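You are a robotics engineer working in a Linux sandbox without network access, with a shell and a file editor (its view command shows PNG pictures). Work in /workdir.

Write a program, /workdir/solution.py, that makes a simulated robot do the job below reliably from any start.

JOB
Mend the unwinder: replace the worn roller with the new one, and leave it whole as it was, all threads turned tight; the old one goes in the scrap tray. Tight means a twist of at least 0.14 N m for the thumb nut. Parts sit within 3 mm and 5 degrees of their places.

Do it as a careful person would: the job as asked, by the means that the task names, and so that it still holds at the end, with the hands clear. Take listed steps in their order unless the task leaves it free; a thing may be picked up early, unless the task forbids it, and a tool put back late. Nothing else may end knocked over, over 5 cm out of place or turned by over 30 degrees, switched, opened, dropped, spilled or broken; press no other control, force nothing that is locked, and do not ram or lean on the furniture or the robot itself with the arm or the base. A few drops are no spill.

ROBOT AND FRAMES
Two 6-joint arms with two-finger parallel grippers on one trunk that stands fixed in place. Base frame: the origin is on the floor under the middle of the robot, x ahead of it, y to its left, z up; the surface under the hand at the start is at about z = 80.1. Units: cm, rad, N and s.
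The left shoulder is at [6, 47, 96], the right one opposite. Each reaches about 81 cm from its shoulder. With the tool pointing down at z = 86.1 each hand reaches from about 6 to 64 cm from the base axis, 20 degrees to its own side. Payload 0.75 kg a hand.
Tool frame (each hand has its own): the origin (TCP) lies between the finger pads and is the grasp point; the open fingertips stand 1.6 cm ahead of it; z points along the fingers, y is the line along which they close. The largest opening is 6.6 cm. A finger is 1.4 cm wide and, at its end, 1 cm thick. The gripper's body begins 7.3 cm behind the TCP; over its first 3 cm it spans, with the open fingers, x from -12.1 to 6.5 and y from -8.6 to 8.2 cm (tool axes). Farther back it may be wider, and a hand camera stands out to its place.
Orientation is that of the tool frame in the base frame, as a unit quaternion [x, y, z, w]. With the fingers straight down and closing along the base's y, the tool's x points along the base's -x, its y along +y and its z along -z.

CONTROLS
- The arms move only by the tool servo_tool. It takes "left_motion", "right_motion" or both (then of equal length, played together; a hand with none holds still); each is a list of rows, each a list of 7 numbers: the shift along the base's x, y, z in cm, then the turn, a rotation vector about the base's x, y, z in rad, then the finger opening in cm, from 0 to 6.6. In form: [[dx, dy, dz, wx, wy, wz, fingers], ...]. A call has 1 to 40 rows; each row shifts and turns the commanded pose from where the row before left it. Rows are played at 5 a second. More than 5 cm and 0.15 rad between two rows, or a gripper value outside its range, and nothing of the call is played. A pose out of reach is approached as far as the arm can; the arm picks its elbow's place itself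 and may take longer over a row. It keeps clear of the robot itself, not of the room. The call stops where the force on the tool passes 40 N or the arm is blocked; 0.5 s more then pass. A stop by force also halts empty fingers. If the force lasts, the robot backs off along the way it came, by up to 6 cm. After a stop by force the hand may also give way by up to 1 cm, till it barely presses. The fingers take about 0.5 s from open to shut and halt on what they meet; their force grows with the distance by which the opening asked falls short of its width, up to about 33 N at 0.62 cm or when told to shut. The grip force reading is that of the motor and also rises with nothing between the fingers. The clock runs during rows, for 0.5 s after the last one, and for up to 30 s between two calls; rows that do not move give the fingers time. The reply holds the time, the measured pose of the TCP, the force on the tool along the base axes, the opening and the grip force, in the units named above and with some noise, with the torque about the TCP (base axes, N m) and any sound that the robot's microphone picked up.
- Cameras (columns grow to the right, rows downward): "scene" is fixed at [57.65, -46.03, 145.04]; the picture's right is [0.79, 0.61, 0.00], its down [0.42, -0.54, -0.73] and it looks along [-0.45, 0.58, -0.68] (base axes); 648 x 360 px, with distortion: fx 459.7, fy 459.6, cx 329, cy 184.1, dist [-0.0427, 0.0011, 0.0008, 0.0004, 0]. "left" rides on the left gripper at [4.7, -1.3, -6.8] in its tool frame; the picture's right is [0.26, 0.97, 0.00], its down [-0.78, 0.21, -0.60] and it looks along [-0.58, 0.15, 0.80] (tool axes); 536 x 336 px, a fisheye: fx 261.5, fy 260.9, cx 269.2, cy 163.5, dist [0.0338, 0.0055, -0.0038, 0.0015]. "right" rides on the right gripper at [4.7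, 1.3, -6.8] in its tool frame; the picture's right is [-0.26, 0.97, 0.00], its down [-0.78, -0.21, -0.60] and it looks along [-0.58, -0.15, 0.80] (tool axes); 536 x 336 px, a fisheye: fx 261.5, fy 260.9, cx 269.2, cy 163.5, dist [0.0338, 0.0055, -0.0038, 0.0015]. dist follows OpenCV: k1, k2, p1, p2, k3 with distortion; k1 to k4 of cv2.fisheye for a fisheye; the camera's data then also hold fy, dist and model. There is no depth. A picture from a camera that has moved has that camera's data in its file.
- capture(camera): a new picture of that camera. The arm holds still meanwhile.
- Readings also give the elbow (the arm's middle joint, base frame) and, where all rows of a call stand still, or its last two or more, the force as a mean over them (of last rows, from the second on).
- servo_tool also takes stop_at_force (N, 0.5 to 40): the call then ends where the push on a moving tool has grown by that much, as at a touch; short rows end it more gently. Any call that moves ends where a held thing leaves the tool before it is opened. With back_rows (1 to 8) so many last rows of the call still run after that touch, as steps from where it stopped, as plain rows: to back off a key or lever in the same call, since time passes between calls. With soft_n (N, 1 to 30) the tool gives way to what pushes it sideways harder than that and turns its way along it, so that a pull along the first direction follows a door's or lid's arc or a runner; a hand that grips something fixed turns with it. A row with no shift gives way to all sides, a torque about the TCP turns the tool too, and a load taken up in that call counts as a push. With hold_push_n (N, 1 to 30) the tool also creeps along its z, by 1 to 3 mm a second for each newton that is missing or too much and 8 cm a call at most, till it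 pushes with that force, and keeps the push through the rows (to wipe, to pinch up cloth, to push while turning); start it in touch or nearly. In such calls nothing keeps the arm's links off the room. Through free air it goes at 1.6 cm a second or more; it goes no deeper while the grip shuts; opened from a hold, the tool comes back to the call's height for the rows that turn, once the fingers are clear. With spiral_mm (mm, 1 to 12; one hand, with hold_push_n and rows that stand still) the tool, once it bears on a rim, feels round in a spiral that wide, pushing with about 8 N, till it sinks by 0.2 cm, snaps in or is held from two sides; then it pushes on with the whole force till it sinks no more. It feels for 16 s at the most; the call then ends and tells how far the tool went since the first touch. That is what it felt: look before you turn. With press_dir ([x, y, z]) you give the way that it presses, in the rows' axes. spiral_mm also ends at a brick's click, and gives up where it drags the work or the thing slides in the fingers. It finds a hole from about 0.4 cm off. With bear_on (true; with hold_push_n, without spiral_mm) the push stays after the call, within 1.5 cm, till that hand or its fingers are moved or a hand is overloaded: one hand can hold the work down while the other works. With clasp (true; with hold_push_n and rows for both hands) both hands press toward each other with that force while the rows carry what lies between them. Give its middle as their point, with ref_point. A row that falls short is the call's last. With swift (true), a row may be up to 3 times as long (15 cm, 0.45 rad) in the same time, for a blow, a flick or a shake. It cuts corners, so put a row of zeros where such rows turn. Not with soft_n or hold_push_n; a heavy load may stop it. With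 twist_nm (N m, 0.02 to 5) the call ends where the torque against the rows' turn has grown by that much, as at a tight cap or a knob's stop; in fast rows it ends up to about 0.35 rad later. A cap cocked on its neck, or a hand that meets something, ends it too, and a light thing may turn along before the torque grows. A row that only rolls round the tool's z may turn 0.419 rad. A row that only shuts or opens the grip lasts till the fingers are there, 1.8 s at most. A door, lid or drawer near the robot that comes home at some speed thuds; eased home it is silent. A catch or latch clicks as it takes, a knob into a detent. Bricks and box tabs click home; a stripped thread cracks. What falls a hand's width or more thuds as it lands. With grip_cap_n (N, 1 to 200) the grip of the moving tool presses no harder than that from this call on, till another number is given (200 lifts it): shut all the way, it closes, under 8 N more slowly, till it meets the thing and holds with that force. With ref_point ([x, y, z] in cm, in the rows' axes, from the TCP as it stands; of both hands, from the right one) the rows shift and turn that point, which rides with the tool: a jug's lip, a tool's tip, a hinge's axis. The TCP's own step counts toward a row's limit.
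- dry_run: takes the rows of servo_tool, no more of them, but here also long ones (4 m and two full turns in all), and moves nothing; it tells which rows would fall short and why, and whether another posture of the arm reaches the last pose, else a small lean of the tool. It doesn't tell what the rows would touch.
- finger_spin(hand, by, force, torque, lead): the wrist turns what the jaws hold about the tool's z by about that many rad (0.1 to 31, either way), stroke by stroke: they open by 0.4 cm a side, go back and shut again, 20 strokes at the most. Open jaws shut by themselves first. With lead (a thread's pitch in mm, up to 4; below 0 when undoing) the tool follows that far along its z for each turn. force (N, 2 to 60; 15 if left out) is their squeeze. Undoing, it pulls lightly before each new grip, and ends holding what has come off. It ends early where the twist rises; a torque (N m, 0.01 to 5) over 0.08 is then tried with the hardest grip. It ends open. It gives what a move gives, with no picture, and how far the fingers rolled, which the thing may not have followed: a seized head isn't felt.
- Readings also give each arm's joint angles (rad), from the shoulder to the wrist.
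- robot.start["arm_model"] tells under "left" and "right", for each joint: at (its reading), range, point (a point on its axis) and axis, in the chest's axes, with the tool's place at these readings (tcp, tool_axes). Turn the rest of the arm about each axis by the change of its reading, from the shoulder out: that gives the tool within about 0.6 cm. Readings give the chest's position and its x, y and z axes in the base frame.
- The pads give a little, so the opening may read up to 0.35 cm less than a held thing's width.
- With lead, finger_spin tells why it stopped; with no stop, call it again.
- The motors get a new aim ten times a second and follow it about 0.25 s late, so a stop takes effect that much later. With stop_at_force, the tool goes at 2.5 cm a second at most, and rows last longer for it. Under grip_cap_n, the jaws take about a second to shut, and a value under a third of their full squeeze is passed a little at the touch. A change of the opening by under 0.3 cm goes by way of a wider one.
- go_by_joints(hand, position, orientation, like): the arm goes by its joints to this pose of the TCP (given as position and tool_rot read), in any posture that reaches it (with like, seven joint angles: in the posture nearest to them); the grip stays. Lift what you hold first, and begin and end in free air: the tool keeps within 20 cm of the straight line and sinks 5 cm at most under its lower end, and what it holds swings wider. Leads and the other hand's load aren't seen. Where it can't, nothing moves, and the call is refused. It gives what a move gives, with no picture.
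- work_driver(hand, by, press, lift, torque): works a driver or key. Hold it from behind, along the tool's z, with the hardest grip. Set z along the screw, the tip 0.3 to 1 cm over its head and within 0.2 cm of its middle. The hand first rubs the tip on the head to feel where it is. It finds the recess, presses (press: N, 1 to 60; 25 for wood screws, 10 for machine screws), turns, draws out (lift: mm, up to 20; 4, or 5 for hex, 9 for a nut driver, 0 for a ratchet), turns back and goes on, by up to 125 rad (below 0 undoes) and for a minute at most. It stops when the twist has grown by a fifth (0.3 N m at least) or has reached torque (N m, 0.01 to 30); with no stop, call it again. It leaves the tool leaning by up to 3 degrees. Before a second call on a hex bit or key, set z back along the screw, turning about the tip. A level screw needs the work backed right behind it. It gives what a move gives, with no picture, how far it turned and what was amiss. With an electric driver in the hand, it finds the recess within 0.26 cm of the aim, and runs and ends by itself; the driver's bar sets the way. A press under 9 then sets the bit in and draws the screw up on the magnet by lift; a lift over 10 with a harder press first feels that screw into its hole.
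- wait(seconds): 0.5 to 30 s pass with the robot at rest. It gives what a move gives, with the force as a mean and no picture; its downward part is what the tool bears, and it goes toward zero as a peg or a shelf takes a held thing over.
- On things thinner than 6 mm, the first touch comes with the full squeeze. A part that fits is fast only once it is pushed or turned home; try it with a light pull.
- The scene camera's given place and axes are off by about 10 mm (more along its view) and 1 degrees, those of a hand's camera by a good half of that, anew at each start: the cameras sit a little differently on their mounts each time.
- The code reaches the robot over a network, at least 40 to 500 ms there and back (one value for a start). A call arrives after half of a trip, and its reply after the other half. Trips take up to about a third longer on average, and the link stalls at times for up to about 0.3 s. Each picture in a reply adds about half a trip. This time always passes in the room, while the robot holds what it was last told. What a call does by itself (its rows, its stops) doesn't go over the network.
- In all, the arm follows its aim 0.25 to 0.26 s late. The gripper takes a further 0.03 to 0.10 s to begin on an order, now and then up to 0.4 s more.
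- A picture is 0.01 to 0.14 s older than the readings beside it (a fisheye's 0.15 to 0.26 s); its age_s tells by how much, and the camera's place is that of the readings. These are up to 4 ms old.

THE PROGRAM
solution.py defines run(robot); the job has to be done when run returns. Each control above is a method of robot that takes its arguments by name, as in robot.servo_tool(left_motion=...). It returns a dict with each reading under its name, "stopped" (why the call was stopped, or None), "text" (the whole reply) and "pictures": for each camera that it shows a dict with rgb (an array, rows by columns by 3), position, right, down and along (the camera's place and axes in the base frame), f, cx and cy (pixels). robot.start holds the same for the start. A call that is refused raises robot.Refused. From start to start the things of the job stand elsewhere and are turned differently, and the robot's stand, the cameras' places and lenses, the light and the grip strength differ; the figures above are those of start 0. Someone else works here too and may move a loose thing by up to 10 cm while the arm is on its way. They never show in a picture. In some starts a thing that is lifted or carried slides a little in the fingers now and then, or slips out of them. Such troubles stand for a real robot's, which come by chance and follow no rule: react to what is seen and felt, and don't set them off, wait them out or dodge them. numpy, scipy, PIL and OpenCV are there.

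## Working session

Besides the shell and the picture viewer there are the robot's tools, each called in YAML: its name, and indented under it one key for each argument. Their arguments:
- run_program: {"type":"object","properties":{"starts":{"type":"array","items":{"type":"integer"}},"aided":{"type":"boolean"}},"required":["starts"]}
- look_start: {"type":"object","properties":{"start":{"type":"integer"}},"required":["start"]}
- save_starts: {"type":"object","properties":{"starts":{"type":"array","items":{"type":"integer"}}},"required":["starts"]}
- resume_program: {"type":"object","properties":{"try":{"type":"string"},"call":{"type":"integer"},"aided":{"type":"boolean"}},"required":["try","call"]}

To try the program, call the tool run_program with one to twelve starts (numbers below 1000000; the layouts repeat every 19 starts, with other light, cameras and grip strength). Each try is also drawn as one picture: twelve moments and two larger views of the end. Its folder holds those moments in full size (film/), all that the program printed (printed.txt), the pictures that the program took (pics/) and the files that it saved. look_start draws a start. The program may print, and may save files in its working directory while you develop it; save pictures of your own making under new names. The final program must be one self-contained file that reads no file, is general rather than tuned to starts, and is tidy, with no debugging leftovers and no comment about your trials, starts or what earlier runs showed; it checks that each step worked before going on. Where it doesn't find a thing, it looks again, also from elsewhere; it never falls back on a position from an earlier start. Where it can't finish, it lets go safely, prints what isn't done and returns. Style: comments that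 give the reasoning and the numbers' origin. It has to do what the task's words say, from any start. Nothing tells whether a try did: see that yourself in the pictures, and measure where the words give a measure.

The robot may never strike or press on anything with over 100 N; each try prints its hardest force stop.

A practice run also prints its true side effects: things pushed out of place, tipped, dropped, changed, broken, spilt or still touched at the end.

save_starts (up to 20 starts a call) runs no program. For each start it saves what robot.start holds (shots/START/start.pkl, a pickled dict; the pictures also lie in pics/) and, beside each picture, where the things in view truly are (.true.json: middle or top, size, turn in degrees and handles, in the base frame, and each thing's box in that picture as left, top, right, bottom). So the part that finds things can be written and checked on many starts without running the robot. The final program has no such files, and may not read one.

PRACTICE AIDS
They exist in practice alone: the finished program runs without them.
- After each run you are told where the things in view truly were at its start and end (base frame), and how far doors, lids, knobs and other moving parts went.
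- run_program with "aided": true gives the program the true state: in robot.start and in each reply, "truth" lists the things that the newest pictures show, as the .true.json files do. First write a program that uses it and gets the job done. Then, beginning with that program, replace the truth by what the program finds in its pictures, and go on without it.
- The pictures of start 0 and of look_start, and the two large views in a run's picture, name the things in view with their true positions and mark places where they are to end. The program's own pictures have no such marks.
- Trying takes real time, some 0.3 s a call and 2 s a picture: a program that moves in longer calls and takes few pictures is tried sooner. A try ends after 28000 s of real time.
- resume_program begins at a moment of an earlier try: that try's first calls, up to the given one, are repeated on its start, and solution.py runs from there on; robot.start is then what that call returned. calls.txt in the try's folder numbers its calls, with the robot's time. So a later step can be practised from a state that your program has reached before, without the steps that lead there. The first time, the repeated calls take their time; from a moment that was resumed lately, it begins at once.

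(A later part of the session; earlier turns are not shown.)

```bash
cd /workdir; ls; ls runs | tail -20; echo ------; cat runs/013_start9/out.txt; echo; echo -----; cat runs/013_start1/out.txt
```

```text
__pycache__
dev
parts
pics
runs
shots
solution.py
start0
view
002_start0
003_start0
004_start0
005_start0
006_start0
007_start19
007_start4
008_start0
008_start25
008_start30
008_start9
009_start0
010_start0
011_start0
011_start2
012_start0
012_start2
013_start1
013_start9
------
 sight 7 0 0.93 136 [29.04  1.65] tilt [-0.49  0.11] lift 0.05 tcp [ 0.68  3.3  16.97]
 sight 9 1 0.95 110 [29.17  1.46] tilt [-0.55  0.18] lift -0.09 tcp [-0.19  0.02 12.29]
  nut 0.89 66 [-0.01  0.    7.43]
 sight 13 2 0.95 111 [29.15  1.56] tilt [-0.61  0.25] lift -0.08 tcp [-0.   -0.05  9.73]
  nut 0.97 66 [-0.    0.    7.32]
 sight 17 3 0.95 110 [29.16  1.53] tilt [-0.76  0.41] lift -0.09 tcp [-0.03  0.07  8.12]
  nut 0.79 66 [-0.   -0.    7.46]
   shut 21 op 2.66 F [-1.1, 0.6, -0.2] tz 0.0 lag -0.01 tcp [-0.03 -0.06  8.2 ] nut ([29.2, 1.7, 86.8], -90.0)
   undo 22 op 2.66 F [6.6, -11.7, 4.3] tz -0.19 lag -0.98 tcp [ 0.02 -0.03  8.2 ] nut ([29.2, 1.7, 86.8], -90.0)
   undo 23 op 2.66 F [-3.9, 6.9, -0.8] tz -0.38 lag -1.55 tcp [ 0.02 -0.03  8.2 ] nut ([29.2, 1.7, 86.8], -89.0)
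   undo 24 op 2.66 F [5.4, -11.9, 3.1] tz -0.25 lag -1.38 tcp [ 0.02 -0.03  8.2 ] nut ([29.2, 1.7, 86.8], -88.0)
   undo 25 op 2.66 F [-3.9, 6.6, -0.7] tz -0.3 lag -1.38 tcp [-0.04 -0.03  8.17] nut ([29.2, 1.7, 86.8], -87.0)
   undo 26 op 2.66 F [5.3, -11.3, 3.5] tz -0.27 lag -1.32 tcp [-0.04 -0.03  8.17] nut ([29.2, 1.7, 86.8], -85.0)
   undo 27 op 2.66 F [-3.7, 6.6, 0.4] tz -0.34 lag -1.78 tcp [-0.04 -0.03  8.17] nut ([29.2, 1.7, 86.8], -85.0)
   undo 28 op 2.66 F [4.9, -10.3, 4.5] tz -0.25 lag -1.55 tcp [-0.03 -0.05  8.17] nut ([29.2, 1.7, 86.8], -83.0)
   undo 29 op 2.66 F [-2.4, 4.6, -0.1] tz -0.29 lag -1.5 tcp [-0.03 -0.05  8.17] nut ([29.2, 1.7, 86.8], -82.0)
   s 30 op 2.65 F [4.2, -9.1, 2.3] tz -0.05 lag -0.26 tcp [-0.06 -0.03  8.17] nut ([29.2, 1.7, 86.8], 105.0)
 sight 32 4 0.96 107 [29.17  1.52] tilt [-0.85  0.46] lift -0.11 tcp [ 0.03 -0.03  8.26]
  nut 0.62 66 [0.   0.   7.52]
   s 33 op 2.65 F [1.1, -3.5, -0.3] tz 0.0 lag -0.37 tcp [-0.05 -0.05  8.37] nut ([29.2, 1.7, 86.9], -62.0)
   s 35 op 2.7 F [-0.4, -1.6, 1.2] tz -0.06 lag -0.99 tcp [-0.16 -0.06  8.5 ] nut ([29.2, 1.7, 86.9], 133.0)
   s 37 op 2.66 F [2.9, -7.4, 3.2] tz -0.07 lag -1.0 tcp [-0.14 -0.11  8.47] nut ([29.2, 1.7, 87.0], -34.0)
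 sight 39 5 0.94 108 [29.1   1.55] tilt [-0.85  0.45] lift -0.06 tcp [ 0.04 -0.11  8.51]
  nut 0.68 66 [0.   0.   7.63]
   s 41 op 2.65 F [3.0, -6.8, 0.7] tz -0.04 lag -0.42 tcp [-0.05 -0.02  8.21] nut ([29.1, 1.7, 87.0], 161.0)
   s 43 op 2.6 F [-1.8, -0.6, -0.2] tz -0.08 lag -0.8 tcp [-0.09  0.02  8.3 ] nut ([29.1, 1.7, 87.1], -6.0)
   s 45 op 2.63 F [4.4, -11.8, 8.2] tz -0.04 lag -0.55 tcp [-0.09 -0.03  8.46] nut ([29.1, 1.7, 87.1], -171.0)
 sight 47 6 0.96 108 [29.03  1.57] tilt [-0.84  0.47] lift -0.01 tcp [ 0.04 -0.02  8.45]
  nut 0.71 66 [0.  0.  7.8]
   s 49 op 2.61 F [5.9, -13.8, 5.1] tz -0.07 lag -0.38 tcp [-0.1  -0.1   8.26] nut ([29.1, 1.7, 87.2], 23.0)
   s 51 op 2.68 F [6.8, -11.9, 4.6] tz -0.03 lag -0.69 tcp [-0.05 -0.04  8.31] nut ([29.1, 1.7, 87.2], -142.0)
   s 53 op 2.66 F [5.7, -12.1, 6.4] tz -0.08 lag -0.64 tcp [-0.01 -0.    8.3 ] nut ([29.1, 1.7, 87.3], 52.0)
 sight 55 7 0.96 107 [28.98  1.57] tilt [-0.87  0.51] lift -0.09 tcp [-0.02 -0.05  8.3 ]
  nut 0.64 64 [0.   0.   8.08]
   s 56 op 2.67 F [5.7, -11.7, 7.9] tz -0.05 lag -0.4 tcp [ 0.03 -0.08  8.54] nut ([29.1, 1.7, 87.4], -113.0)
   s 58 op 2.62 F [0.1, -1.0, 3.2] tz -0.06 lag 0.04 tcp [ 0.04 -0.08  8.59] nut ([29.1, 1.7, 87.4], 81.0)
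   s 60 op 2.7 F [5.7, -10.7, 7.5] tz -0.08 lag -0.04 tcp [-0.01 -0.07  8.48] nut ([29.1, 1.7, 87.4], -85.0)
 sight 62 8 0.96 108 [28.98  1.5 ] tilt [-0.87  0.52] lift -0.03 tcp [0.03 0.08 8.5 ]
  nut 0.61 66 [ 0.   -0.    8.03]
   s 64 op 2.63 F [4.1, -7.9, -0.1] tz -0.04 lag 0.09 tcp [-0.01 -0.03  7.88] nut ([29.1, 1.6, 87.4], 111.0)
 sight 66 9 0.96 111 [28.96  1.59] tilt [-0.85  0.46] lift 0.02 tcp [-0.02  0.03  7.87]
  nut 0.56 66 [-0.   -0.01  8.05]
 sight 75 10 0.95 118 [28.98  1.54] tilt [-0.77  0.41] lift -0.02 tcp [-0.04  0.12  8.68]
   grip 85 op 2.61 F [-3.3, 8.8, -0.6] tz 0.01 lag 0.16 tcp [ 0.06 -0.02  8.84] nut ([29.1, 1.7, 87.4], 108.0)
 sight 86 11 0.96 114 [29.02  1.52] tilt [-0.78  0.45] lift -0.07 tcp [0.02 0.   8.79]
  grasp [0.03 0.01 0.67] [ 0.01 -0.   -1.  ]
 sight 88 12 0.96 113 [28.99  1.55] tilt [-0.74  0.38] lift -0.05 tcp [ 0.07 -0.08 10.98]
  grasp [-0.02  0.02  0.74] [ 0.04 -0.   -1.  ]
  short 0.5841064840962247
 sight 100 17 0.96 109 [29.06  1.54] tilt [-0.71  0.36] lift -0.03 tcp [-0.01 -0.04 12.25]
 sight 110 18 0.96 101 [29.01  1.51] tilt [-0.8   0.45] lift -0.06 tcp [0.06 0.02 5.73]
   grip 112 op 2.88 F [-1.2, 3.3, 0.0] tz -0.02 lag 0.45 tcp [-0.02  0.07  5.56] nut ([22.6, 4.4, 80.7], 100.0)
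 sight 113 19 0.93 89 [29.01  1.58] tilt [-0.81  0.45] lift -0.01 tcp [-0.02 -0.01  5.61]
  grasp [ 0.    0.02 -0.16] [ 0.02 -0.01 -1.  ]
 sight 115 20 0.96 108 [29.    1.46] tilt [-0.64  0.49] lift -0.06 tcp [ 0.02  0.02 12.76]
  grasp [-0.03  0.01 -0.1 ] [ 0.02 -0.01 -1.  ]
Traceback (most recent call last):
  File "solution.py", line 846, in run
    try: body(Spy(robot))
         ~~~~^^^^^^^^^^^^
  File "solution.py", line 881, in body
    t=truth('scrap tray')['centre']; transfer_off(worn,6.0,np.array([t[0],t[1],80.4]),0)
                                     ~~~~~~~~~~~~^^^^^^^^^^^^^^^^^^^^^^^^^^^^^^^^^^^^^^^
  File "solution.py", line 875, in transfer_off
    h.go(h.carrying(np.r_[dest[:2],CLEAR+part.height])); h.look()
    ~~~~^^^^^^^^^^^^^^^^^^^^^^^^^^^^^^^^^^^^^^^^^^^^^^^
  File "solution.py", line 747, in go
    stopped = self.move(*goals, **options)
  File "solution.py", line 209, in move
    raise Trouble("the %s arm can't reach %s" % (self.side, goal[:3, 3].round(1)))
<run_path>.Trouble: the left arm can't reach [38.  -9.  92.9]


-----
 sight 7 0 0.97 171 [39.38 -4.2 ] tilt [-0.36 -2.8 ] lift 0.04 tcp [-3.22 -1.95 17.02]
 sight 9 1 0.96 124 [39.46 -4.4 ] tilt [-0.64 -2.77] lift -0.15 tcp [-0.08  0.09 12.33]
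  nut 0.97 66 [0.   0.01 7.72]
 sight 14 2 0.97 116 [39.49 -4.33] tilt [-0.72 -3.03] lift -0.12 tcp [-0.01 -0.07  9.71]
  nut 0.85 66 [-0.   -0.    7.35]
 sight 17 3 0.93 105 [39.5  -4.36] tilt [-0.8  -3.18] lift -0.14 tcp [0.05 0.04 8.15]
  nut 0.76 66 [-0.01 -0.    7.42]
   shut 20 op 2.62 F [1.0, 0.8, -0.6] tz 0.13 lag 0.26 tcp [0.04 0.07 8.21] nut ([39.2, -3.3, 86.8], -90.0)
   undo 21 op 2.62 F [-0.2, -0.4, -0.2] tz -0.07 lag -0.54 tcp [0.04 0.07 8.21] nut ([39.2, -3.3, 86.8], -90.0)
   undo 22 op 2.62 F [-1.4, -0.9, -0.1] tz -0.21 lag -1.0 tcp [0.04 0.07 8.21] nut ([39.2, -3.3, 86.8], -90.0)
   undo 23 op 2.62 F [-0.5, -0.9, 0.5] tz -0.23 lag -1.17 tcp [0.04 0.07 8.21] nut ([39.2, -3.3, 86.8], -90.0)
   undo 24 op 2.61 F [-1.2, -0.7, 0.0] tz -0.3 lag -1.4 tcp [0.04 0.07 8.21] nut ([39.2, -3.3, 86.8], -90.0)
   undo 25 op 2.61 F [-1.2, -1.5, -1.1] tz -0.31 lag -1.17 tcp [0.04 0.07 8.21] nut ([39.2, -3.3, 86.8], -89.0)
   undo 26 op 2.61 F [-3.6, -4.0, 1.0] tz -0.34 lag -1.29 tcp [0.02 0.04 8.21] nut ([39.2, -3.3, 86.8], -88.0)
   undo 27 op 2.61 F [4.6, 6.9, -0.2] tz -0.3 lag -1.06 tcp [0.02 0.04 8.21] nut ([39.2, -3.3, 86.8], -87.0)
   undo 28 op 2.61 F [-3.4, -3.8, 0.1] tz -0.29 lag -1.29 tcp [0.02 0.04 8.21] nut ([39.2, -3.3, 86.8], -86.0)
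   s 29 op 2.61 F [14.1, 17.3, 5.8] tz -0.04 lag -0.54 tcp [0.02 0.08 8.31] nut ([39.2, -3.3, 86.8], 100.0)
 sight 31 4 0.94 93 [39.52 -4.31] tilt [-0.87 -3.18] lift -0.19 tcp [ 0.02 -0.06  8.32]
  nut 0.8 66 [-0.01 -0.    7.47]
   s 32 op 2.67 F [11.4, 13.5, 5.4] tz -0.07 lag -0.31 tcp [-0.01  0.01  8.31] nut ([39.2, -3.3, 86.9], -66.0)
   s 34 op 2.6 F [2.9, 3.9, 2.9] tz -0.08 lag -0.24 tcp [-0.01  0.04  8.48] nut ([39.2, -3.3, 86.9], 129.0)
   s 36 op 2.69 F [2.1, 1.2, 2.5] tz -0.06 lag -0.31 tcp [-0.05 -0.03  8.53] nut ([39.2, -3.3, 87.0], -38.0)
 sight 38 5 0.96 95 [39.48 -4.39] tilt [-0.93 -3.15] lift -0.06 tcp [0.1  0.07 8.76]
  nut 0.77 66 [-0.01  0.01  7.49]
   s 40 op 2.62 F [7.8, 9.4, 3.1] tz -0.08 lag -0.56 tcp [-0.14  0.03  8.2 ] nut ([39.1, -3.4, 87.0], 157.0)
   s 42 op 2.7 F [6.4, 7.4, 5.0] tz -0.06 lag -0.66 tcp [-0.09  0.03  8.42] nut ([39.1, -3.4, 87.1], -10.0)
   s 44 op 2.67 F [-0.4, -1.2, 3.3] tz -0.05 lag -0.58 tcp [0.01 0.01 8.64] nut ([39.1, -3.4, 87.1], -173.0)
 sight 46 6 0.93 94 [39.45 -4.43] tilt [-0.91 -3.25] lift -0.07 tcp [0.12 0.11 8.57]
  nut 0.65 66 [-0.01  0.01  7.8 ]
   s 48 op 2.68 F [-0.3, 0.5, 0.1] tz -0.08 lag -0.41 tcp [-0.08  0.09  8.28] nut ([39.0, -3.4, 87.2], 20.0)
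   s 50 op 2.65 F [3.6, 4.5, 1.8] tz -0.08 lag -0.69 tcp [-0.08  0.09  8.28] nut ([39.0, -3.4, 87.2], -146.0)
   s 52 op 2.63 F [13.1, 15.9, 6.3] tz -0.06 lag -0.41 tcp [-0.04 -0.03  8.28] nut ([39.1, -3.4, 87.3], 46.0)
 sight 54 7 0.9 93 [39.37 -4.44] tilt [-0.91 -3.34] lift -0.08 tcp [0.09 0.01 8.26]
  nut 0.7 66 [-0.    0.01  7.99]
   s 55 op 2.68 F [5.7, 8.2, 4.2] tz -0.05 lag -0.29 tcp [0.   0.13 8.49] nut ([39.1, -3.4, 87.4], -120.0)
   s 57 op 2.64 F [3.7, 3.9, 1.5] tz -0.02 lag -0.1 tcp [0.14 0.04 8.49] nut ([39.1, -3.4, 87.4], 73.0)
   s 59 op 2.7 F [3.3, 5.0, 1.6] tz -0.02 lag -0.12 tcp [0.11 0.07 8.48] nut ([39.1, -3.4, 87.4], -95.0)
 sight 61 8 0.92 95 [39.5  -4.44] tilt [-0.92 -3.28] lift -0.18 tcp [-0.01  0.08  8.39]
  nut 0.64 66 [-0.01  0.02  8.13]
   s 63 op 2.6 F [-1.1, -0.3, -0.6] tz -0.04 lag -0.04 tcp [-0.02  0.06  8.2 ] nut ([39.1, -3.4, 87.5], 100.0)
 sight 65 9 0.91 105 [39.5  -4.45] tilt [-0.89 -3.3 ] lift -0.16 tcp [0.05 0.07 8.3 ]
  nut 0.68 66 [0.   0.   8.01]
 sight 67 10 0.91 107 [39.47 -4.45] tilt [-0.91 -3.34] lift -0.11 tcp [ 0.01 -0.02  8.53]
   grip 68 op 2.65 F [7.3, 10.2, 2.4] tz 0.02 lag -0.03 tcp [0.07 0.06 8.63] nut ([39.2, -3.4, 87.4], 100.0)
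 sight 69 11 0.94 85 [39.52 -4.43] tilt [-0.93 -3.28] lift -0.2 tcp [0.02 0.04 8.54]
  grasp [-0.11 -0.02  0.69] [-0.05 -0.   -1.  ]
 sight 71 12 0.91 82 [39.51 -4.44] tilt [-0.97 -3.33] lift -0.1 tcp [ 0.08  0.17 11.07]
  grasp [-0.18 -0.04  0.8 ] [-0.04 -0.   -1.  ]
  short 0.5292674495522931
 sight 83 17 0.93 123 [39.52 -4.46] tilt [-1.03 -3.38] lift -0.12 tcp [ 0.04  0.03 12.19]
 sight 87 18 0.83 99 [39.5  -4.44] tilt [-0.98 -3.16] lift -0.14 tcp [ 0.02 -0.05  5.56]
   grip 88 op 2.83 F [-1.3, -1.7, 0.5] tz 0.01 lag -0.05 tcp [0.01 0.   5.56] nut ([32.5, -0.3, 80.7], 106.0)
 sight 89 19 0.88 77 [39.51 -4.43] tilt [-0.95 -3.13] lift -0.11 tcp [ 0.   -0.01  5.59]
  grasp [-0.05 -0.02 -0.33] [ 0.03  0.01 -1.  ]
 sight 91 20 0.9 80 [39.46 -4.47] tilt [-1.01 -3.12] lift -0.13 tcp [-0.03 -0.   12.36]
  grasp [-0.05 -0.02 -0.22] [ 0.04  0.01 -1.  ]
  short 0.34916239861235
  found 1.0 54 [ 34.79 -11.19  83.68] {'name': 'new roller', 'centre': [34.3, -10.1, 82.0], 'size': [3.0, 3.0, 4.0], 'yaw': -140.0, 'tilt': 0, 'foot_top_z': [80.0, 84.0]}
  near 1.0 54 [ 34.7  -11.01  83.71] [-0.61 -0.32]
  near 1.0 54 [ 34.74 -11.05  83.66] [-0.48 -0.21]
   grip 111 op 2.86 F [3.2, 3.3, 0.1] tz -0.02 lag 0.03 tcp [-4.77 -6.59  3.27] nut ([32.5, -0.3, 80.7], 106.0)
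  grasp [-0.06 -0.01 -0.42] [-0.    0.01 -1.  ]
 sight 115 29 0.9 80 [39.46 -4.43] tilt [-1.05 -3.19] lift -0.14 tcp [-0.17 -0.1  12.53]
  grasp [-0.02 -0.02 -0.42] [ 0.01  0.01 -1.  ]
 sight 121 30 0.9 81 [39.52 -4.45] tilt [-1.05 -3.22] lift -0.17 tcp [-0.1   0.02 11.28]
  grasp [ 0.01 -0.02 -0.45] [ 0.01  0.01 -1.  ] foot [-0.05 -0.02  7.73]
 sight 128 31 0.9 79 [39.52 -4.49] tilt [-1.04 -3.29] lift -0.13 tcp [-0.02  0.06 11.39]
  grasp [ 0.04 -0.02 -0.47] [ 0.02  0.01 -1.  ] foot [0.07 0.05 7.86]
READY roller 128
   down 129 op 2.83 F [10.3, 12.3, 1.5] tz 0.02 lag -0.04 tcp [-0.07  0.06 10.76] nut ([32.5, -0.3, 80.7], 106.0)
      foot [0.   0.05 7.23] {'name': 'new roller', 'centre': [39.0, -3.4, 89.5], 'size': [3.0, 3.0, 4.0], 'yaw': -140.0, 'tilt': 1, 'foot_top_z': [87.4, 91.5]}
   down 130 op 2.83 F [0.3, 0.4, -4.1] tz -0.05 lag -0.04 tcp [-0.1   0.06  9.96] nut ([32.5, -0.3, 80.7], 106.0)
      foot [-0.02  0.06  6.43] {'name': 'new roller', 'centre': [39.0, -3.4, 88.7], 'size': [3.0, 3.0, 4.0], 'yaw': -140.0, 'tilt': 1, 'foot_top_z': [86.7, 90.7]}
   down 131 op 2.83 F [-5.8, -9.3, -6.8] tz -0.03 lag -0.04 tcp [-0.11  0.04  9.4 ] nut ([32.5, -0.3, 80.7], 106.0)
      foot [-0.03  0.05  5.87] {'name': 'new roller', 'centre': [39.0, -3.5, 88.1], 'size': [3.0, 3.0, 4.0], 'yaw': -140.0, 'tilt': 1, 'foot_top_z': [86.1, 90.1]}
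   down 132 op 2.83 F [6.4, 6.7, -1.5] tz 0.0 lag -0.05 tcp [-0.07  0.15  8.82] nut ([32.5, -0.3, 80.7], 106.0)
      foot [0.02 0.18 5.3 ] {'name': 'new roller', 'centre': [39.1, -3.4, 87.5], 'size': [3.0, 3.0, 4.0], 'yaw': -140.0, 'tilt': 0, 'foot_top_z': [85.5, 89.5]}
   down 133 op 2.83 F [1.4, 0.4, -3.4] tz 0.0 lag -0.06 tcp [-0.05  0.07  8.08] nut ([32.5, -0.3, 80.7], 106.0)
      foot [0.04 0.11 4.55] {'name': 'new roller', 'centre': [39.1, -3.4, 86.8], 'size': [3.0, 3.0, 4.0], 'yaw': -140.0, 'tilt': 0, 'foot_top_z': [84.8, 88.8]}
   down 134 op 2.83 F [-2.4, -2.8, -5.1] tz -0.03 lag 0.05 tcp [-0.07  0.11  7.34] nut ([32.5, -0.3, 80.7], 106.0)
      foot [0.02 0.16 3.81] {'name': 'new roller', 'centre': [39.1, -3.4, 86.1], 'size': [3.0, 3.0, 4.0], 'yaw': -140.0, 'tilt': 0, 'foot_top_z': [84.1, 88.1]}
   down 135 op 2.83 F [1.8, 1.6, -1.9] tz 0.01 lag -0.06 tcp [-0.08  0.12  6.82] nut ([32.5, -0.3, 80.7], 106.0)
      foot [0.01 0.18 3.29] {'name': 'new roller', 'centre': [39.1, -3.4, 85.5], 'size': [3.0, 3.0, 4.0], 'yaw': -140.0, 'tilt': 0, 'foot_top_z': [83.5, 87.5]}
   down 136 op 2.83 F [5.0, 5.4, -1.2] tz 0.03 lag -0.05 tcp [-0.1   0.09  6.25] nut ([32.5, -0.3, 80.7], 106.0)
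      foot [0.   0.16 2.73] {'name': 'new roller', 'centre': [39.1, -3.4, 85.0], 'size': [3.0, 3.0, 4.0], 'yaw': -140.0, 'tilt': 1, 'foot_top_z': [82.9, 87.0]}
   down 137 op 2.83 F [5.7, 7.3, -2.1] tz 0.03 lag -0.06 tcp [-0.1   0.1   5.58] nut ([32.5, -0.3, 80.7], 106.0)
      foot [0.02 0.19 2.05] {'name': 'new roller', 'centre': [39.1, -3.4, 84.3], 'size': [3.0, 3.0, 4.0], 'yaw': -140.0, 'tilt': 1, 'foot_top_z': [82.3, 86.4]}
   down 138 op 2.83 F [13.2, 15.3, 5.1] tz -0.02 lag 0.08 tcp [-0.07  0.1   5.23] nut ([32.5, -0.3, 80.7], 106.0)
      foot [0.08 0.21 1.71] {'name': 'new roller', 'centre': [39.1, -3.4, 84.0], 'size': [3.0, 3.0, 4.0], 'yaw': -140.0, 'tilt': 1, 'foot_top_z': [82.0, 86.1]}
   down 139 op 2.83 F [-6.2, -8.5, 0.0] tz 0.01 lag -0.05 tcp [-0.07  0.12  5.29] nut ([32.5, -0.3, 80.7], 106.0)
      foot [0.1  0.27 1.77] {'name': 'new roller', 'centre': [39.1, -3.4, 84.0], 'size': [3.0, 3.0, 4.0], 'yaw': -140.0, 'tilt': 1, 'foot_top_z': [82.0, 86.1]}
   down 140 op 2.83 F [8.5, 10.8, 8.6] tz 0.05 lag -0.15 tcp [0.03 0.07 5.25] nut ([32.5, -0.3, 80.7], 106.0)
      foot [0.21 0.23 1.73] {'name': 'new roller', 'centre': [39.1, -3.4, 84.0], 'size': [3.0, 3.0, 4.0], 'yaw': -141.0, 'tilt': 1, 'foot_top_z': [82.0, 86.1]}
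 sight 142 32 0.88 77 [39.43 -4.42] tilt [-0.92 -3.16] lift -0.06 tcp [0.01 0.03 5.32]
 sight 144 33 0.82 94 [39.48 -4.45] tilt [-0.88 -3.04] lift -0.03 tcp [-0.05  0.09  5.14]
 sight 146 34 0.96 124 [39.5  -4.53] tilt [-0.9  -2.98] lift -0.07 tcp [-0.12  0.1  12.52]
  found 1.0 66 [32.95 -1.46 81.35] {'name': 'thumb nut', 'centre': [32.5, -0.3, 80.7], 'size': [2.8, 2.8, 1.4], 'yaw': 106.0, 'tilt': 0, 'foot_top_z': [80.0, 81.4]}
  near 1.0 66 [33.06 -1.36 81.25] [0.11 0.25]
  near 1.0 66 [33.05 -1.24 81.25] [0.28 0.43]
   grip 170 op 2.64 F [5.9, 12.3, 0.7] tz 0.05 lag 0.14 tcp [-6.61  3.24  1.87] nut ([32.4, -0.2, 80.7], 105.0)
  grasp [-0.11 -0.02  0.61] [-0.08  0.   -1.  ]
 sight 174 39 0.9 89 [39.41 -4.46] tilt [-1.02 -2.97] lift -0.23 tcp [-0.11 -0.24 10.71]
  grasp [-0.15 -0.03  0.67] [-0.08  0.   -1.  ]
 sight 183 40 0.88 93 [39.42 -4.39] tilt [-1.08 -3.11] lift -0.21 tcp [-0.2  -0.29  9.7 ]
  grasp [-0.15 -0.04  0.67] [-0.08  0.   -1.  ] foot [-0.28 -0.42  7.64]
 sight 192 41 0.89 96 [39.4  -4.34] tilt [-1.15 -3.2 ] lift -0.22 tcp [-0.17 -0.19  9.48]
  grasp [-0.16 -0.03  0.69] [-0.08  0.   -1.  ] foot [-0.26 -0.32  7.4 ]
READY nut 192
   down 193 op 2.64 F [2.5, 0.6, 2.0] tz 0.0 lag -0.19 tcp [-0.14 -0.26  9.2 ] nut ([38.8, -3.7, 88.1], 97.0)
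      foot [-0.22 -0.36  7.12]
   down 194 op 2.64 F [12.5, 15.8, 8.0] tz -0.01 lag -0.07 tcp [-0.12 -0.2   9.18] nut ([38.8, -3.6, 88.1], 96.0)
      foot [-0.18 -0.27  7.1 ]
   down 195 op 2.64 F [7.5, 8.9, 5.2] tz -0.02 lag 0.04 tcp [-0.13 -0.15  9.1 ] nut ([38.9, -3.6, 88.1], 96.0)
      foot [-0.17 -0.19  7.01]
 sight 197 42 0.9 93 [39.42 -4.38] tilt [-1.14 -3.25] lift -0.18 tcp [-0.15 -0.12  9.15]
 sight 199 43 0.92 119 [39.41 -4.38] tilt [-1.15 -3.19] lift -0.19 tcp [-0.18 -0.16  9.  ]
  nut 0.2 66 [ 0.   -0.    7.77]
 sight 209 44 0.9 106 [39.48 -4.43] tilt [-1.09 -3.29] lift -0.11 tcp [-0.21 -0.14  7.71]
   s 218 op 0.53 F [4.9, 6.2, -0.3] tz 0.11 lag 0.74 tcp [-0.14  0.02  7.9 ] nut ([35.6, -8.5, 81.4], 172.0)
   s 220 op 0.53 F [13.7, 17.1, 4.7] tz 0.09 lag 0.39 tcp [-0.08 -0.09  8.06] nut ([35.6, -8.5, 81.4], 172.0)
   s 222 op 0.54 F [4.3, 4.0, 6.1] tz 0.15 lag 0.53 tcp [ 0.11 -0.34  8.42] nut ([35.6, -8.5, 81.4], 172.0)
 sight 224 45 0.92 96 [39.27 -4.55] tilt [-1.11 -3.14] lift -0.22 tcp [ 0.16 -0.02  8.37]
  nut 0.38 66 [ 0.   -0.01  7.68]
   s 234 op 0.51 F [10.0, 11.6, 0.2] tz 0.05 lag 0.6 tcp [-0.2   0.03  7.72] nut ([35.6, -8.5, 81.4], 172.0)
   s 236 op 0.54 F [11.8, 13.3, 5.2] tz 0.13 lag 0.64 tcp [ 0.02 -0.18  8.08] nut ([35.6, -8.5, 81.4], 172.0)
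   s 238 op 0.49 F [13.3, 16.0, 6.5] tz 0.09 lag 0.61 tcp [-0.04 -0.13  8.1 ] nut ([35.6, -8.5, 81.4], 172.0)
 sight 240 46 0.93 98 [39.22 -4.71] tilt [-1.08 -3.06] lift -0.14 tcp [0.01 0.04 8.49]
  nut 0.36 66 [-0.   -0.    7.42]
   s 249 op 0.54 F [12.0, 14.7, 2.6] tz 0.09 lag 0.73 tcp [-0.06 -0.02  7.95] nut ([35.6, -8.5, 81.4], 172.0)
   s 251 op 0.54 F [0.1, -0.8, -1.4] tz 0.11 lag 0.74 tcp [-0.02 -0.17  8.02] nut ([35.6, -8.5, 81.4], 172.0)
   s 253 op 0.52 F [11.5, 14.2, 7.5] tz 0.06 lag 0.45 tcp [-0.03 -0.16  8.28] nut ([35.6, -8.5, 81.4], 172.0)
 sight 255 47 0.94 99 [39.   -4.82] tilt [-1.03 -3.11] lift -0.17 tcp [0.14 0.08 8.25]
  nut 0.36 66 [-0.   -0.    7.56]
END 258
```

```bash
cd /workdir; cat parts/motion.py; cat parts/task.py
```

```text
import numpy as np
import cv2
from scipy import ndimage
from scipy.spatial.transform import Rotation

UP = np.array([0.0, 0.0, 1.0])
TABLE = 80.0            # height of the bench top, cm
OPEN = 6.6              # widest finger opening, cm


class Trouble(Exception):
    """A step could not be done, or its check failed."""


# ---------------------------------------------------------------------------
# Poses: 4 x 4 matrices, lengths in cm
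# ---------------------------------------------------------------------------

def rot(vector):
    return cv2.Rodrigues(np.asarray(vector, float))[0]


def rotvec(matrix):
    return Rotation.from_matrix(matrix[:3, :3]).as_rotvec()


def pose(rotation=np.eye(3), place=(0, 0, 0)):
    T = np.eye(4)
    T[:3, :3], T[:3, 3] = rotation, place
    return T


def inv(T):
    return pose(T[:3, :3].T, -T[:3, :3].T @ T[:3, 3])


def apply(T, points):
    return np.asarray(points, float) @ T[:3, :3].T + T[:3, 3]


def shifted(T, by):
    return pose(T[:3, :3], T[:3, 3] + by)


def difference(A, B):
    """Shift and turn (base axes) that take pose A to pose B."""
    return np.r_[B[:3, 3] - A[:3, 3], rotvec(B[:3, :3] @ A[:3, :3].T)]


def stepped(T, step):
    return pose(rot(step[3:]) @ T[:3, :3], T[:3, 3] + step[:3])


def tool_pose(place, yaw=0.0, lean=0.0):
    """Fingers down and closing level; lean swings the tips out toward the heading yaw."""
    return pose(rot(yaw * UP) @ rot([0, -lean, 0]) @ np.diag([-1.0, 1.0, -1.0]), place)


def unit(v):
    return v / np.linalg.norm(v)


def wrap(angle):
    return (angle + np.pi) % (2 * np.pi) - np.pi


# ---------------------------------------------------------------------------
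# One arm
# ---------------------------------------------------------------------------

class Arm:
    """Moves one arm, and makes up for its soft joints and its skewed readings.

    A joint hangs below its command by its load's share, and it only moves once
    the command leads it by enough to beat its friction.  So each path is worked
    out joint by joint, each joint's command is led the way that joint has to go,
    and at the end the lead is taken back, so that nothing creeps.

    self.T is the tool's pose with the tilt and height that the pictures showed.
    """

    JOINTS = [0, 1, 3, 4, 5, 6]     # waist, shoulder, elbow, forearm, wrist, roll; the third listed is fixed
    WRIST = 20.0                    # cm from the wrist's axes to the TCP
    REACH = 60.2                    # cm from shoulder to wrist, 0.4 short of the straight arm

    def __init__(self, robot, side):
        self.robot, self.side = robot, side
        model = robot.start["arm_model"][side]
        chest = pose(np.array(robot.start["chest axes"]).T, robot.start["chest position"])
        self.q0 = np.array(model["at"])[self.JOINTS]
        self.points = apply(chest, np.array(model["point"])[self.JOINTS])
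        self.axes = np.array([unit(chest[:3, :3] @ model["axis"][j]) for j in self.JOINTS])
        axes = Rotation.from_matrix(np.array(model["tool_axes"]).T).as_matrix()
        self.tool0 = chest @ pose(axes, model["tcp"])
        self.shoulder = self.points[1]
        self.hand = np.sign(self.axes[5] @ self.tool0[:3, 2])       # the left arm is a mirror image
        self.tilt = np.zeros(3)         # true attitude from read attitude, in axes that turn with the waist
        self.lift = 0.0                 # true height minus read height
        self.fingers = OPEN
        self.lead = np.zeros(6)         # of each joint's command, as a share of its friction band
        self.read(robot.start)
        self.command = self.forward(self.q)[0]

    def read(self, reply):
        self.reply = reply
        self.q = np.array(reply[self.side + "_joint angles"])[self.JOINTS]
        self.opening = reply[self.side + "_opening"]

    @property
    def T(self):
        return self.true(self.q)[0]

    def forward(self, q):
        """Tool pose as the robot reads it, and the Jacobian, at the joint angles q."""
        T, axes, points = np.eye(4), [], []
        for axis, point, turn in zip(self.axes, self.points, q - self.q0):
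            axes.append(T[:3, :3] @ axis)
            points.append(apply(T, point))
            R = rot(axis * turn)
            T = T @ pose(R, point - R @ point)
        T = T @ self.tool0
        return T, np.vstack([np.cross(axes, T[:3, 3] - np.array(points)).T, np.transpose(axes)])

    def true(self, q):
        T, jacobian = self.forward(q)
        return stepped(T, np.r_[0, 0, self.lift, rot(q[0] * self.axes[0]) @ self.tilt]), jacobian

    def correct(self, vertical, height):
        """Takes in where a picture shows the vertical (in the tool's axes) and the TCP's height."""
        T = self.forward(self.q)[0]
        self.tilt = rot(-self.q[0] * self.axes[0]) @ np.cross(T[:3, :3] @ vertical, UP)
        self.lift = height - T[2, 3]

    def solve(self, T, q, free=slice(None), turn_weight=WRIST):
        """Joint angles near q for the pose T, moving the free joints only, and the miss in cm."""
        weight, q = np.repeat([1.0, turn_weight], 3), q.copy()
        for _ in range(60):
            now, jacobian = self.true(q)
            error, jacobian = difference(now, T) * weight, jacobian[:, free] * weight[:, None]
            step = np.linalg.solve(jacobian.T @ jacobian + 0.3 * np.eye(jacobian.shape[1]), jacobian.T @ error)
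            if np.abs(step).max() < 2e-5:
                break
            q[free] += step * min(1.0, 0.3 / np.abs(step).max())
        return q, np.abs(error).max()

    def stretch(self, T):
        """How far from the shoulder the wrist has to be for this pose."""
        heading = np.arctan2(*(T[:3, 3] - self.shoulder)[1::-1])
        axis = rot(-rot(heading * UP) @ self.tilt) @ T[:3, 2]
        return np.linalg.norm(T[:3, 3] - self.lift * UP - self.WRIST * axis - self.shoulder)

    def lag(self, q):
        """Each joint's command minus its angle at rest: the part due to weight, and due to friction.

        Measured in slow staircase moves; the shoulder's share grows with the wrist's reach."""
        T = self.forward(q)[0]
        reach = np.linalg.norm((T[:3, 3] - self.WRIST * T[:3, 2] - self.shoulder)[:2])
        return (np.radians([0, 0.28 - 0.0345 * reach, -0.35, 0, -0.05, 0]),
                np.radians([0.14, 0.2 + 0.022 * reach, 0.42, 0.13, 0.26, 0.14]))

    def send(self, rows, **options):
        """Plays rows in calls of at most 40; tells why they were stopped, if they were."""
        for first in range(0, len(rows), 40):
            part = np.array(rows[first:first + 40], float)
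            self.read(self.robot.servo_tool(**{self.side + "_motion": part.tolist()}, **options))
            if self.reply["stopped"]:
                self.command = self.forward(self.q)[0]      # a stop sets the command to the reading
                self.lead = np.zeros(6)
                return self.reply["stopped"]
            for row in part:
                self.command = stepped(self.command, row[:6])
        return None

    def anchor(self):
        """Sets the command to a known pose; rows only ever add to it.  For free air."""
        T = self.forward(self.q + self.lag(self.q)[0])[0]
        self.read(self.robot.go_by_joints(hand=self.side, position=T[:3, 3].tolist(),
                                          orientation=Rotation.from_matrix(T[:3, :3]).as_quat().tolist(),
                                          like=self.reply[self.side + "_joint angles"]))
        self.command, self.lead = T, np.zeros(6)

    def drive(self, path, relax=True, **options):
        """Takes the joints through these angles, one row each."""
        q, commands = self.q, [self.command]
        for ahead in path:
            sag, band = self.lag(ahead)
            # A joint that has to go 0.04 degrees (half an encoder step) gets its whole lead.
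            self.lead = np.clip(self.lead + 2 * (ahead - q) / np.radians(0.04), -1, 1)
            if len(commands) == 1:
                commands.append(self.forward(q + sag + self.lead * band)[0])
            commands.append(self.forward(ahead + sag + self.lead * band)[0])
            q = ahead
        commands += [commands[-1]] * 3          # the arm trails its command by about 0.5 s
        if relax:
            self.lead = np.zeros(6)
            commands.append(self.forward(q + sag)[0])
        rows = []
        for A, B in zip(commands, commands[1:]):
            d = difference(A, B)
            count = int(np.ceil(max(np.linalg.norm(d[:3]) / 4.5, np.linalg.norm(d[3:]) / 0.14, 1e-6)))
            rows += [np.r_[d / count, self.fingers]] * count
        return self.send(rows, **options)

    def move(self, *goals, step=2.0, **options):
        """Goes through the poses on straight lines, easing in and out, up to step cm a row."""
        q, path = self.q, []
        for goal in goals:
            if self.stretch(goal) > self.REACH + 0.2:
                raise Trouble("the %s arm can't reach %s" % (self.side, goal[:3, 3].round(1)))
            # The roll is swept by itself, since the shortest turn may lead through its limit.
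            start = self.true(q)[0]
            twist = np.arctan2(goal[:3, 0] @ start[:3, 1], goal[:3, 0] @ start[:3, 0])
            d = difference(start, goal @ pose(rot(-twist * UP)))
            roll = self.hand * self.solve(stepped(start, d), q)[0][5] + twist
            twist += np.clip(wrap(roll), -3.0, 3.0) - roll
            count = int(max(np.linalg.norm(d[:3]) / step, (np.linalg.norm(d[3:]) + abs(twist)) / 0.11) * 1.5) + 1
            for share in 0.5 - 0.5 * np.cos(np.pi * np.arange(1, count + 1) / count):
                q = self.solve(stepped(start, share * d) @ pose(rot(share * twist * UP)), q)[0]
                path.append(q)
        return self.drive(path, **options)

    def nudge(self, shift, **options):
        """A fine shift of the TCP.  The wrist makes the sideways part: it has the finest steps and least friction."""
        vertical = abs(shift[2]) > 0.1
        free = [1, 2, 3, 4] if vertical else [3, 4]
        count = int(abs(shift[2]) / 0.25) + 1
        return self.drive([self.solve(shifted(self.T, np.multiply(shift, (i + 1) / count)), self.q, free, 2.0)[0]
                           for i in range(count)], **options)

    def roll_rows(self, angle, step=0.4):
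        """Rows that turn the last joint alone."""
        count = int(abs(angle) / step) + 1
        return [np.r_[0, 0, 0, self.command[:3, 2] * angle / count, self.fingers]] * count

    def finger_rows(self, opening, count=1):
        self.fingers = opening
        return [np.r_[np.zeros(6), opening]] * count


# ---------------------------------------------------------------------------
# A hand: an arm with its camera, and what it holds
# ---------------------------------------------------------------------------

TIPS = 1.6              # cm from the TCP to the fingertips
AJAR = 4.6              # opening round a part: 0.8 cm to spare a side
CLEAR = TABLE + 9.0     # a load that is carried this high clears the stud by 1.6 cm

# How far off a guess may be: shifts (cm) and turns (rad), see fit_outline.
ROUGH = [2, 2, 1.5, 0.08, 0.08, 0.1]        # before a hand's tilt is known
KNOWN = [0.5, 0.5, 0.15, 0.006, 0.006, 0.03]
ON_BENCH = [2, 2, 0.3, 0.02, 0.02, 0.2]


class Slipped(Trouble):
    """The part is no longer in the fingers."""


class Hand(Arm):
    def __init__(self, robot, side):
        super().__init__(robot, side)
        self.mount = inv(View(robot.start["pictures"][side]).T) @ self.T      # the tool in the camera's frame
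        self.given_mount, self.mounts = self.mount, []
        self.unwinder = None            # its pose in this hand's own reckoning
        self.held, self.grasp = None, None      # the part in the fingers, and its pose in the tool's frame
        self.fit_mount(View(robot.start["pictures"][side]))

    def fit_mount(self, view):
        """The camera sits up to 1 cm off its given place; the open fingers in its picture tell where."""
        outline = finger_outline(self.opening)
        shifts = grid(*[0.3 if self.mounts else 1.5] * 3, step=0.15)
        start = self.mount @ pose(place=shifts[edge_scores(view, outline, self.mount, shifts, 3.0).argmax()])
        fit = fit_outline(view, lambda eye: finger_outline(self.opening), self.given_mount,
                          [0.5, 0.5, 0.5, 0.007, 0.007, 0.007], (8, 5, 3, 2, 1.5), start, 0.9)
        if fit.match > 0.6:
            self.mounts.append(difference(self.given_mount, fit.T))
            self.mount = stepped(self.given_mount, np.median(self.mounts, axis=0))

    def look(self):
        """A new picture, placed by this hand's reckoning, with the fingers masked."""
        view = View(self.robot.capture(camera=self.side)["pictures"][self.side])
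        if not self.held and self.opening > 4 and len(self.mounts) < 7:
            self.fit_mount(view)
        view.T = self.T @ inv(self.mount)
        share = np.linspace(0, 1, 12)[:, None]
        for near, far, inner, outer in finger_corners(self.opening):
            # Both long edges, drawn on beyond the picture's border.
            outside = view.project(apply(self.mount, near + 1.9 * share * (outer - near)))
            inside = view.project(apply(self.mount, far + 1.3 * share * (inner - far)))
            beyond = outside[-1] + 30 * (outside[-1] - outside[-3])
            view.hide(np.r_[outside, [beyond, [beyond[0], 900], [inside[-1, 0], 900]], inside[::-1]])
        if self.held:
            self.fit_load(view)
            hull = view.project(apply(self.mount @ self.grasp, self.held.hull()))
            view.hide(cv2.convexHull(hull.astype(np.float32))[:, 0])
        return view

    def fit_load(self, view):
        """Finds how the part sits in the fingers.  It can slide along them and pivot between them."""
        self.check_load()
        fit = locate(view, self.held.outline, [self.T @ self.grasp], (0.5, 0.1, 0.5), [0.3, 0.05, 0.3, 0.015, 0.05, 0.01], 0.03)
        if fit.match > 0.5:
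            self.grasp = inv(self.T) @ fit.T

    def check_load(self):
        if self.opening < 2 * self.held.radius - 0.7:
            part, self.held = self.held, None
            raise Slipped("the %s slipped out of the fingers" % part.name)

    def heading(self, place):
        return np.arctan2(place[1] - self.shoulder[1], place[0] - self.shoulder[0])

    def over(self, place, lean=0.0, yaw=None):
        """The tool pose with the TCP at place, facing away from the shoulder."""
        return tool_pose(place, self.heading(place) if yaw is None else yaw, lean)

    def least_lean(self, *places, stretch=58.0):
        """The smallest lean with which the hand reaches all places without its arm getting straight."""
        for lean in np.arange(0, 0.9, 0.025):
            if all(self.stretch(self.over(place, lean)) <= stretch for place in places):
                return lean
        return np.inf

    def round_part(self, top, bite, lean, yaw=None):
        """The tool pose whose pads lie on an upright part from its top down by bite."""
        T = self.over(top - bite / 2 * UP, lean, yaw)
        return T @ pose(place=(0, 0, bite / 2 - TIPS))

    def carrying(self, top):
        """The tool pose that holds the load upright with its top at this place."""
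        axis = self.grasp[:3, 2]
        T = self.over(top, np.arctan2(axis[0], -axis[2]))
        return shifted(T, top - apply(T, self.grasp[:3, 3]))

    def go(self, *goals, **options):
        stopped = self.move(*goals, **options)
        if self.held:
            self.check_load()
        if stopped:
            raise Trouble("the %s hand was stopped: %s" % (self.side, stopped))

    def settle(self, goal, level=0.06, height=0.15):
        """Brings the TCP this near to the goal, as far as the readings tell."""
        miss = difference(self.T, goal)
        if np.linalg.norm(miss[:2]) > 0.4 or abs(miss[2]) > 1 or np.linalg.norm(miss[3:]) > 0.025:
            self.go(goal, step=1.0)
        for _ in range(8):
            miss = goal[:3, 3] - self.T[:3, 3]
            if np.linalg.norm(miss[:2]) < level and abs(miss[2]) < height:
                break
            self.nudge(miss * [1, 1, abs(miss[2]) >= height])

    def set_fingers(self, opening):
        self.send(self.finger_rows(opening))

    def grip(self, part, T):
        """Shuts the fingers on the part at pose T; the opening tells whether they have it."""
        self.set_fingers(0.0)
        if not -0.45 < self.opening - 2 * part.radius < 0.15:
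            found = self.opening
            self.set_fingers(AJAR)
            raise Trouble("the fingers shut to %.1f cm, which isn't the %s" % (found, part.name))
        # The part's turn about its own axis is of no account, and the fingers centre it.
        axis = unit(self.T[:3, :3].T @ T[:3, 2] * [1, 0, 1])
        self.held = part
        self.grasp = pose(np.column_stack([np.cross([0, 1, 0], axis), [0, 1, 0], axis]),
                          apply(inv(self.T), T[:3, 3]) * [1, 0, 1])

    def release(self):
        self.held = None
        self.set_fingers(AJAR)

    def rise(self, z):
        """Straight up until the TCP is at z, or as far as the arm reaches."""
        goal = shifted(self.T, max(z - self.T[2, 3], 0) * UP)
        while self.stretch(goal) > self.REACH and goal[2, 3] > self.T[2, 3]:
            goal = shifted(goal, -0.2 * UP)
        self.go(goal, step=1.0)

    def park(self):
        """To the side, where it is out of the other hand's way and the scene camera's."""
        self.fingers = OPEN
        self.go(self.over([23, 0.7 * self.shoulder[1], 102]), step=3.0)
        self.anchor()
```

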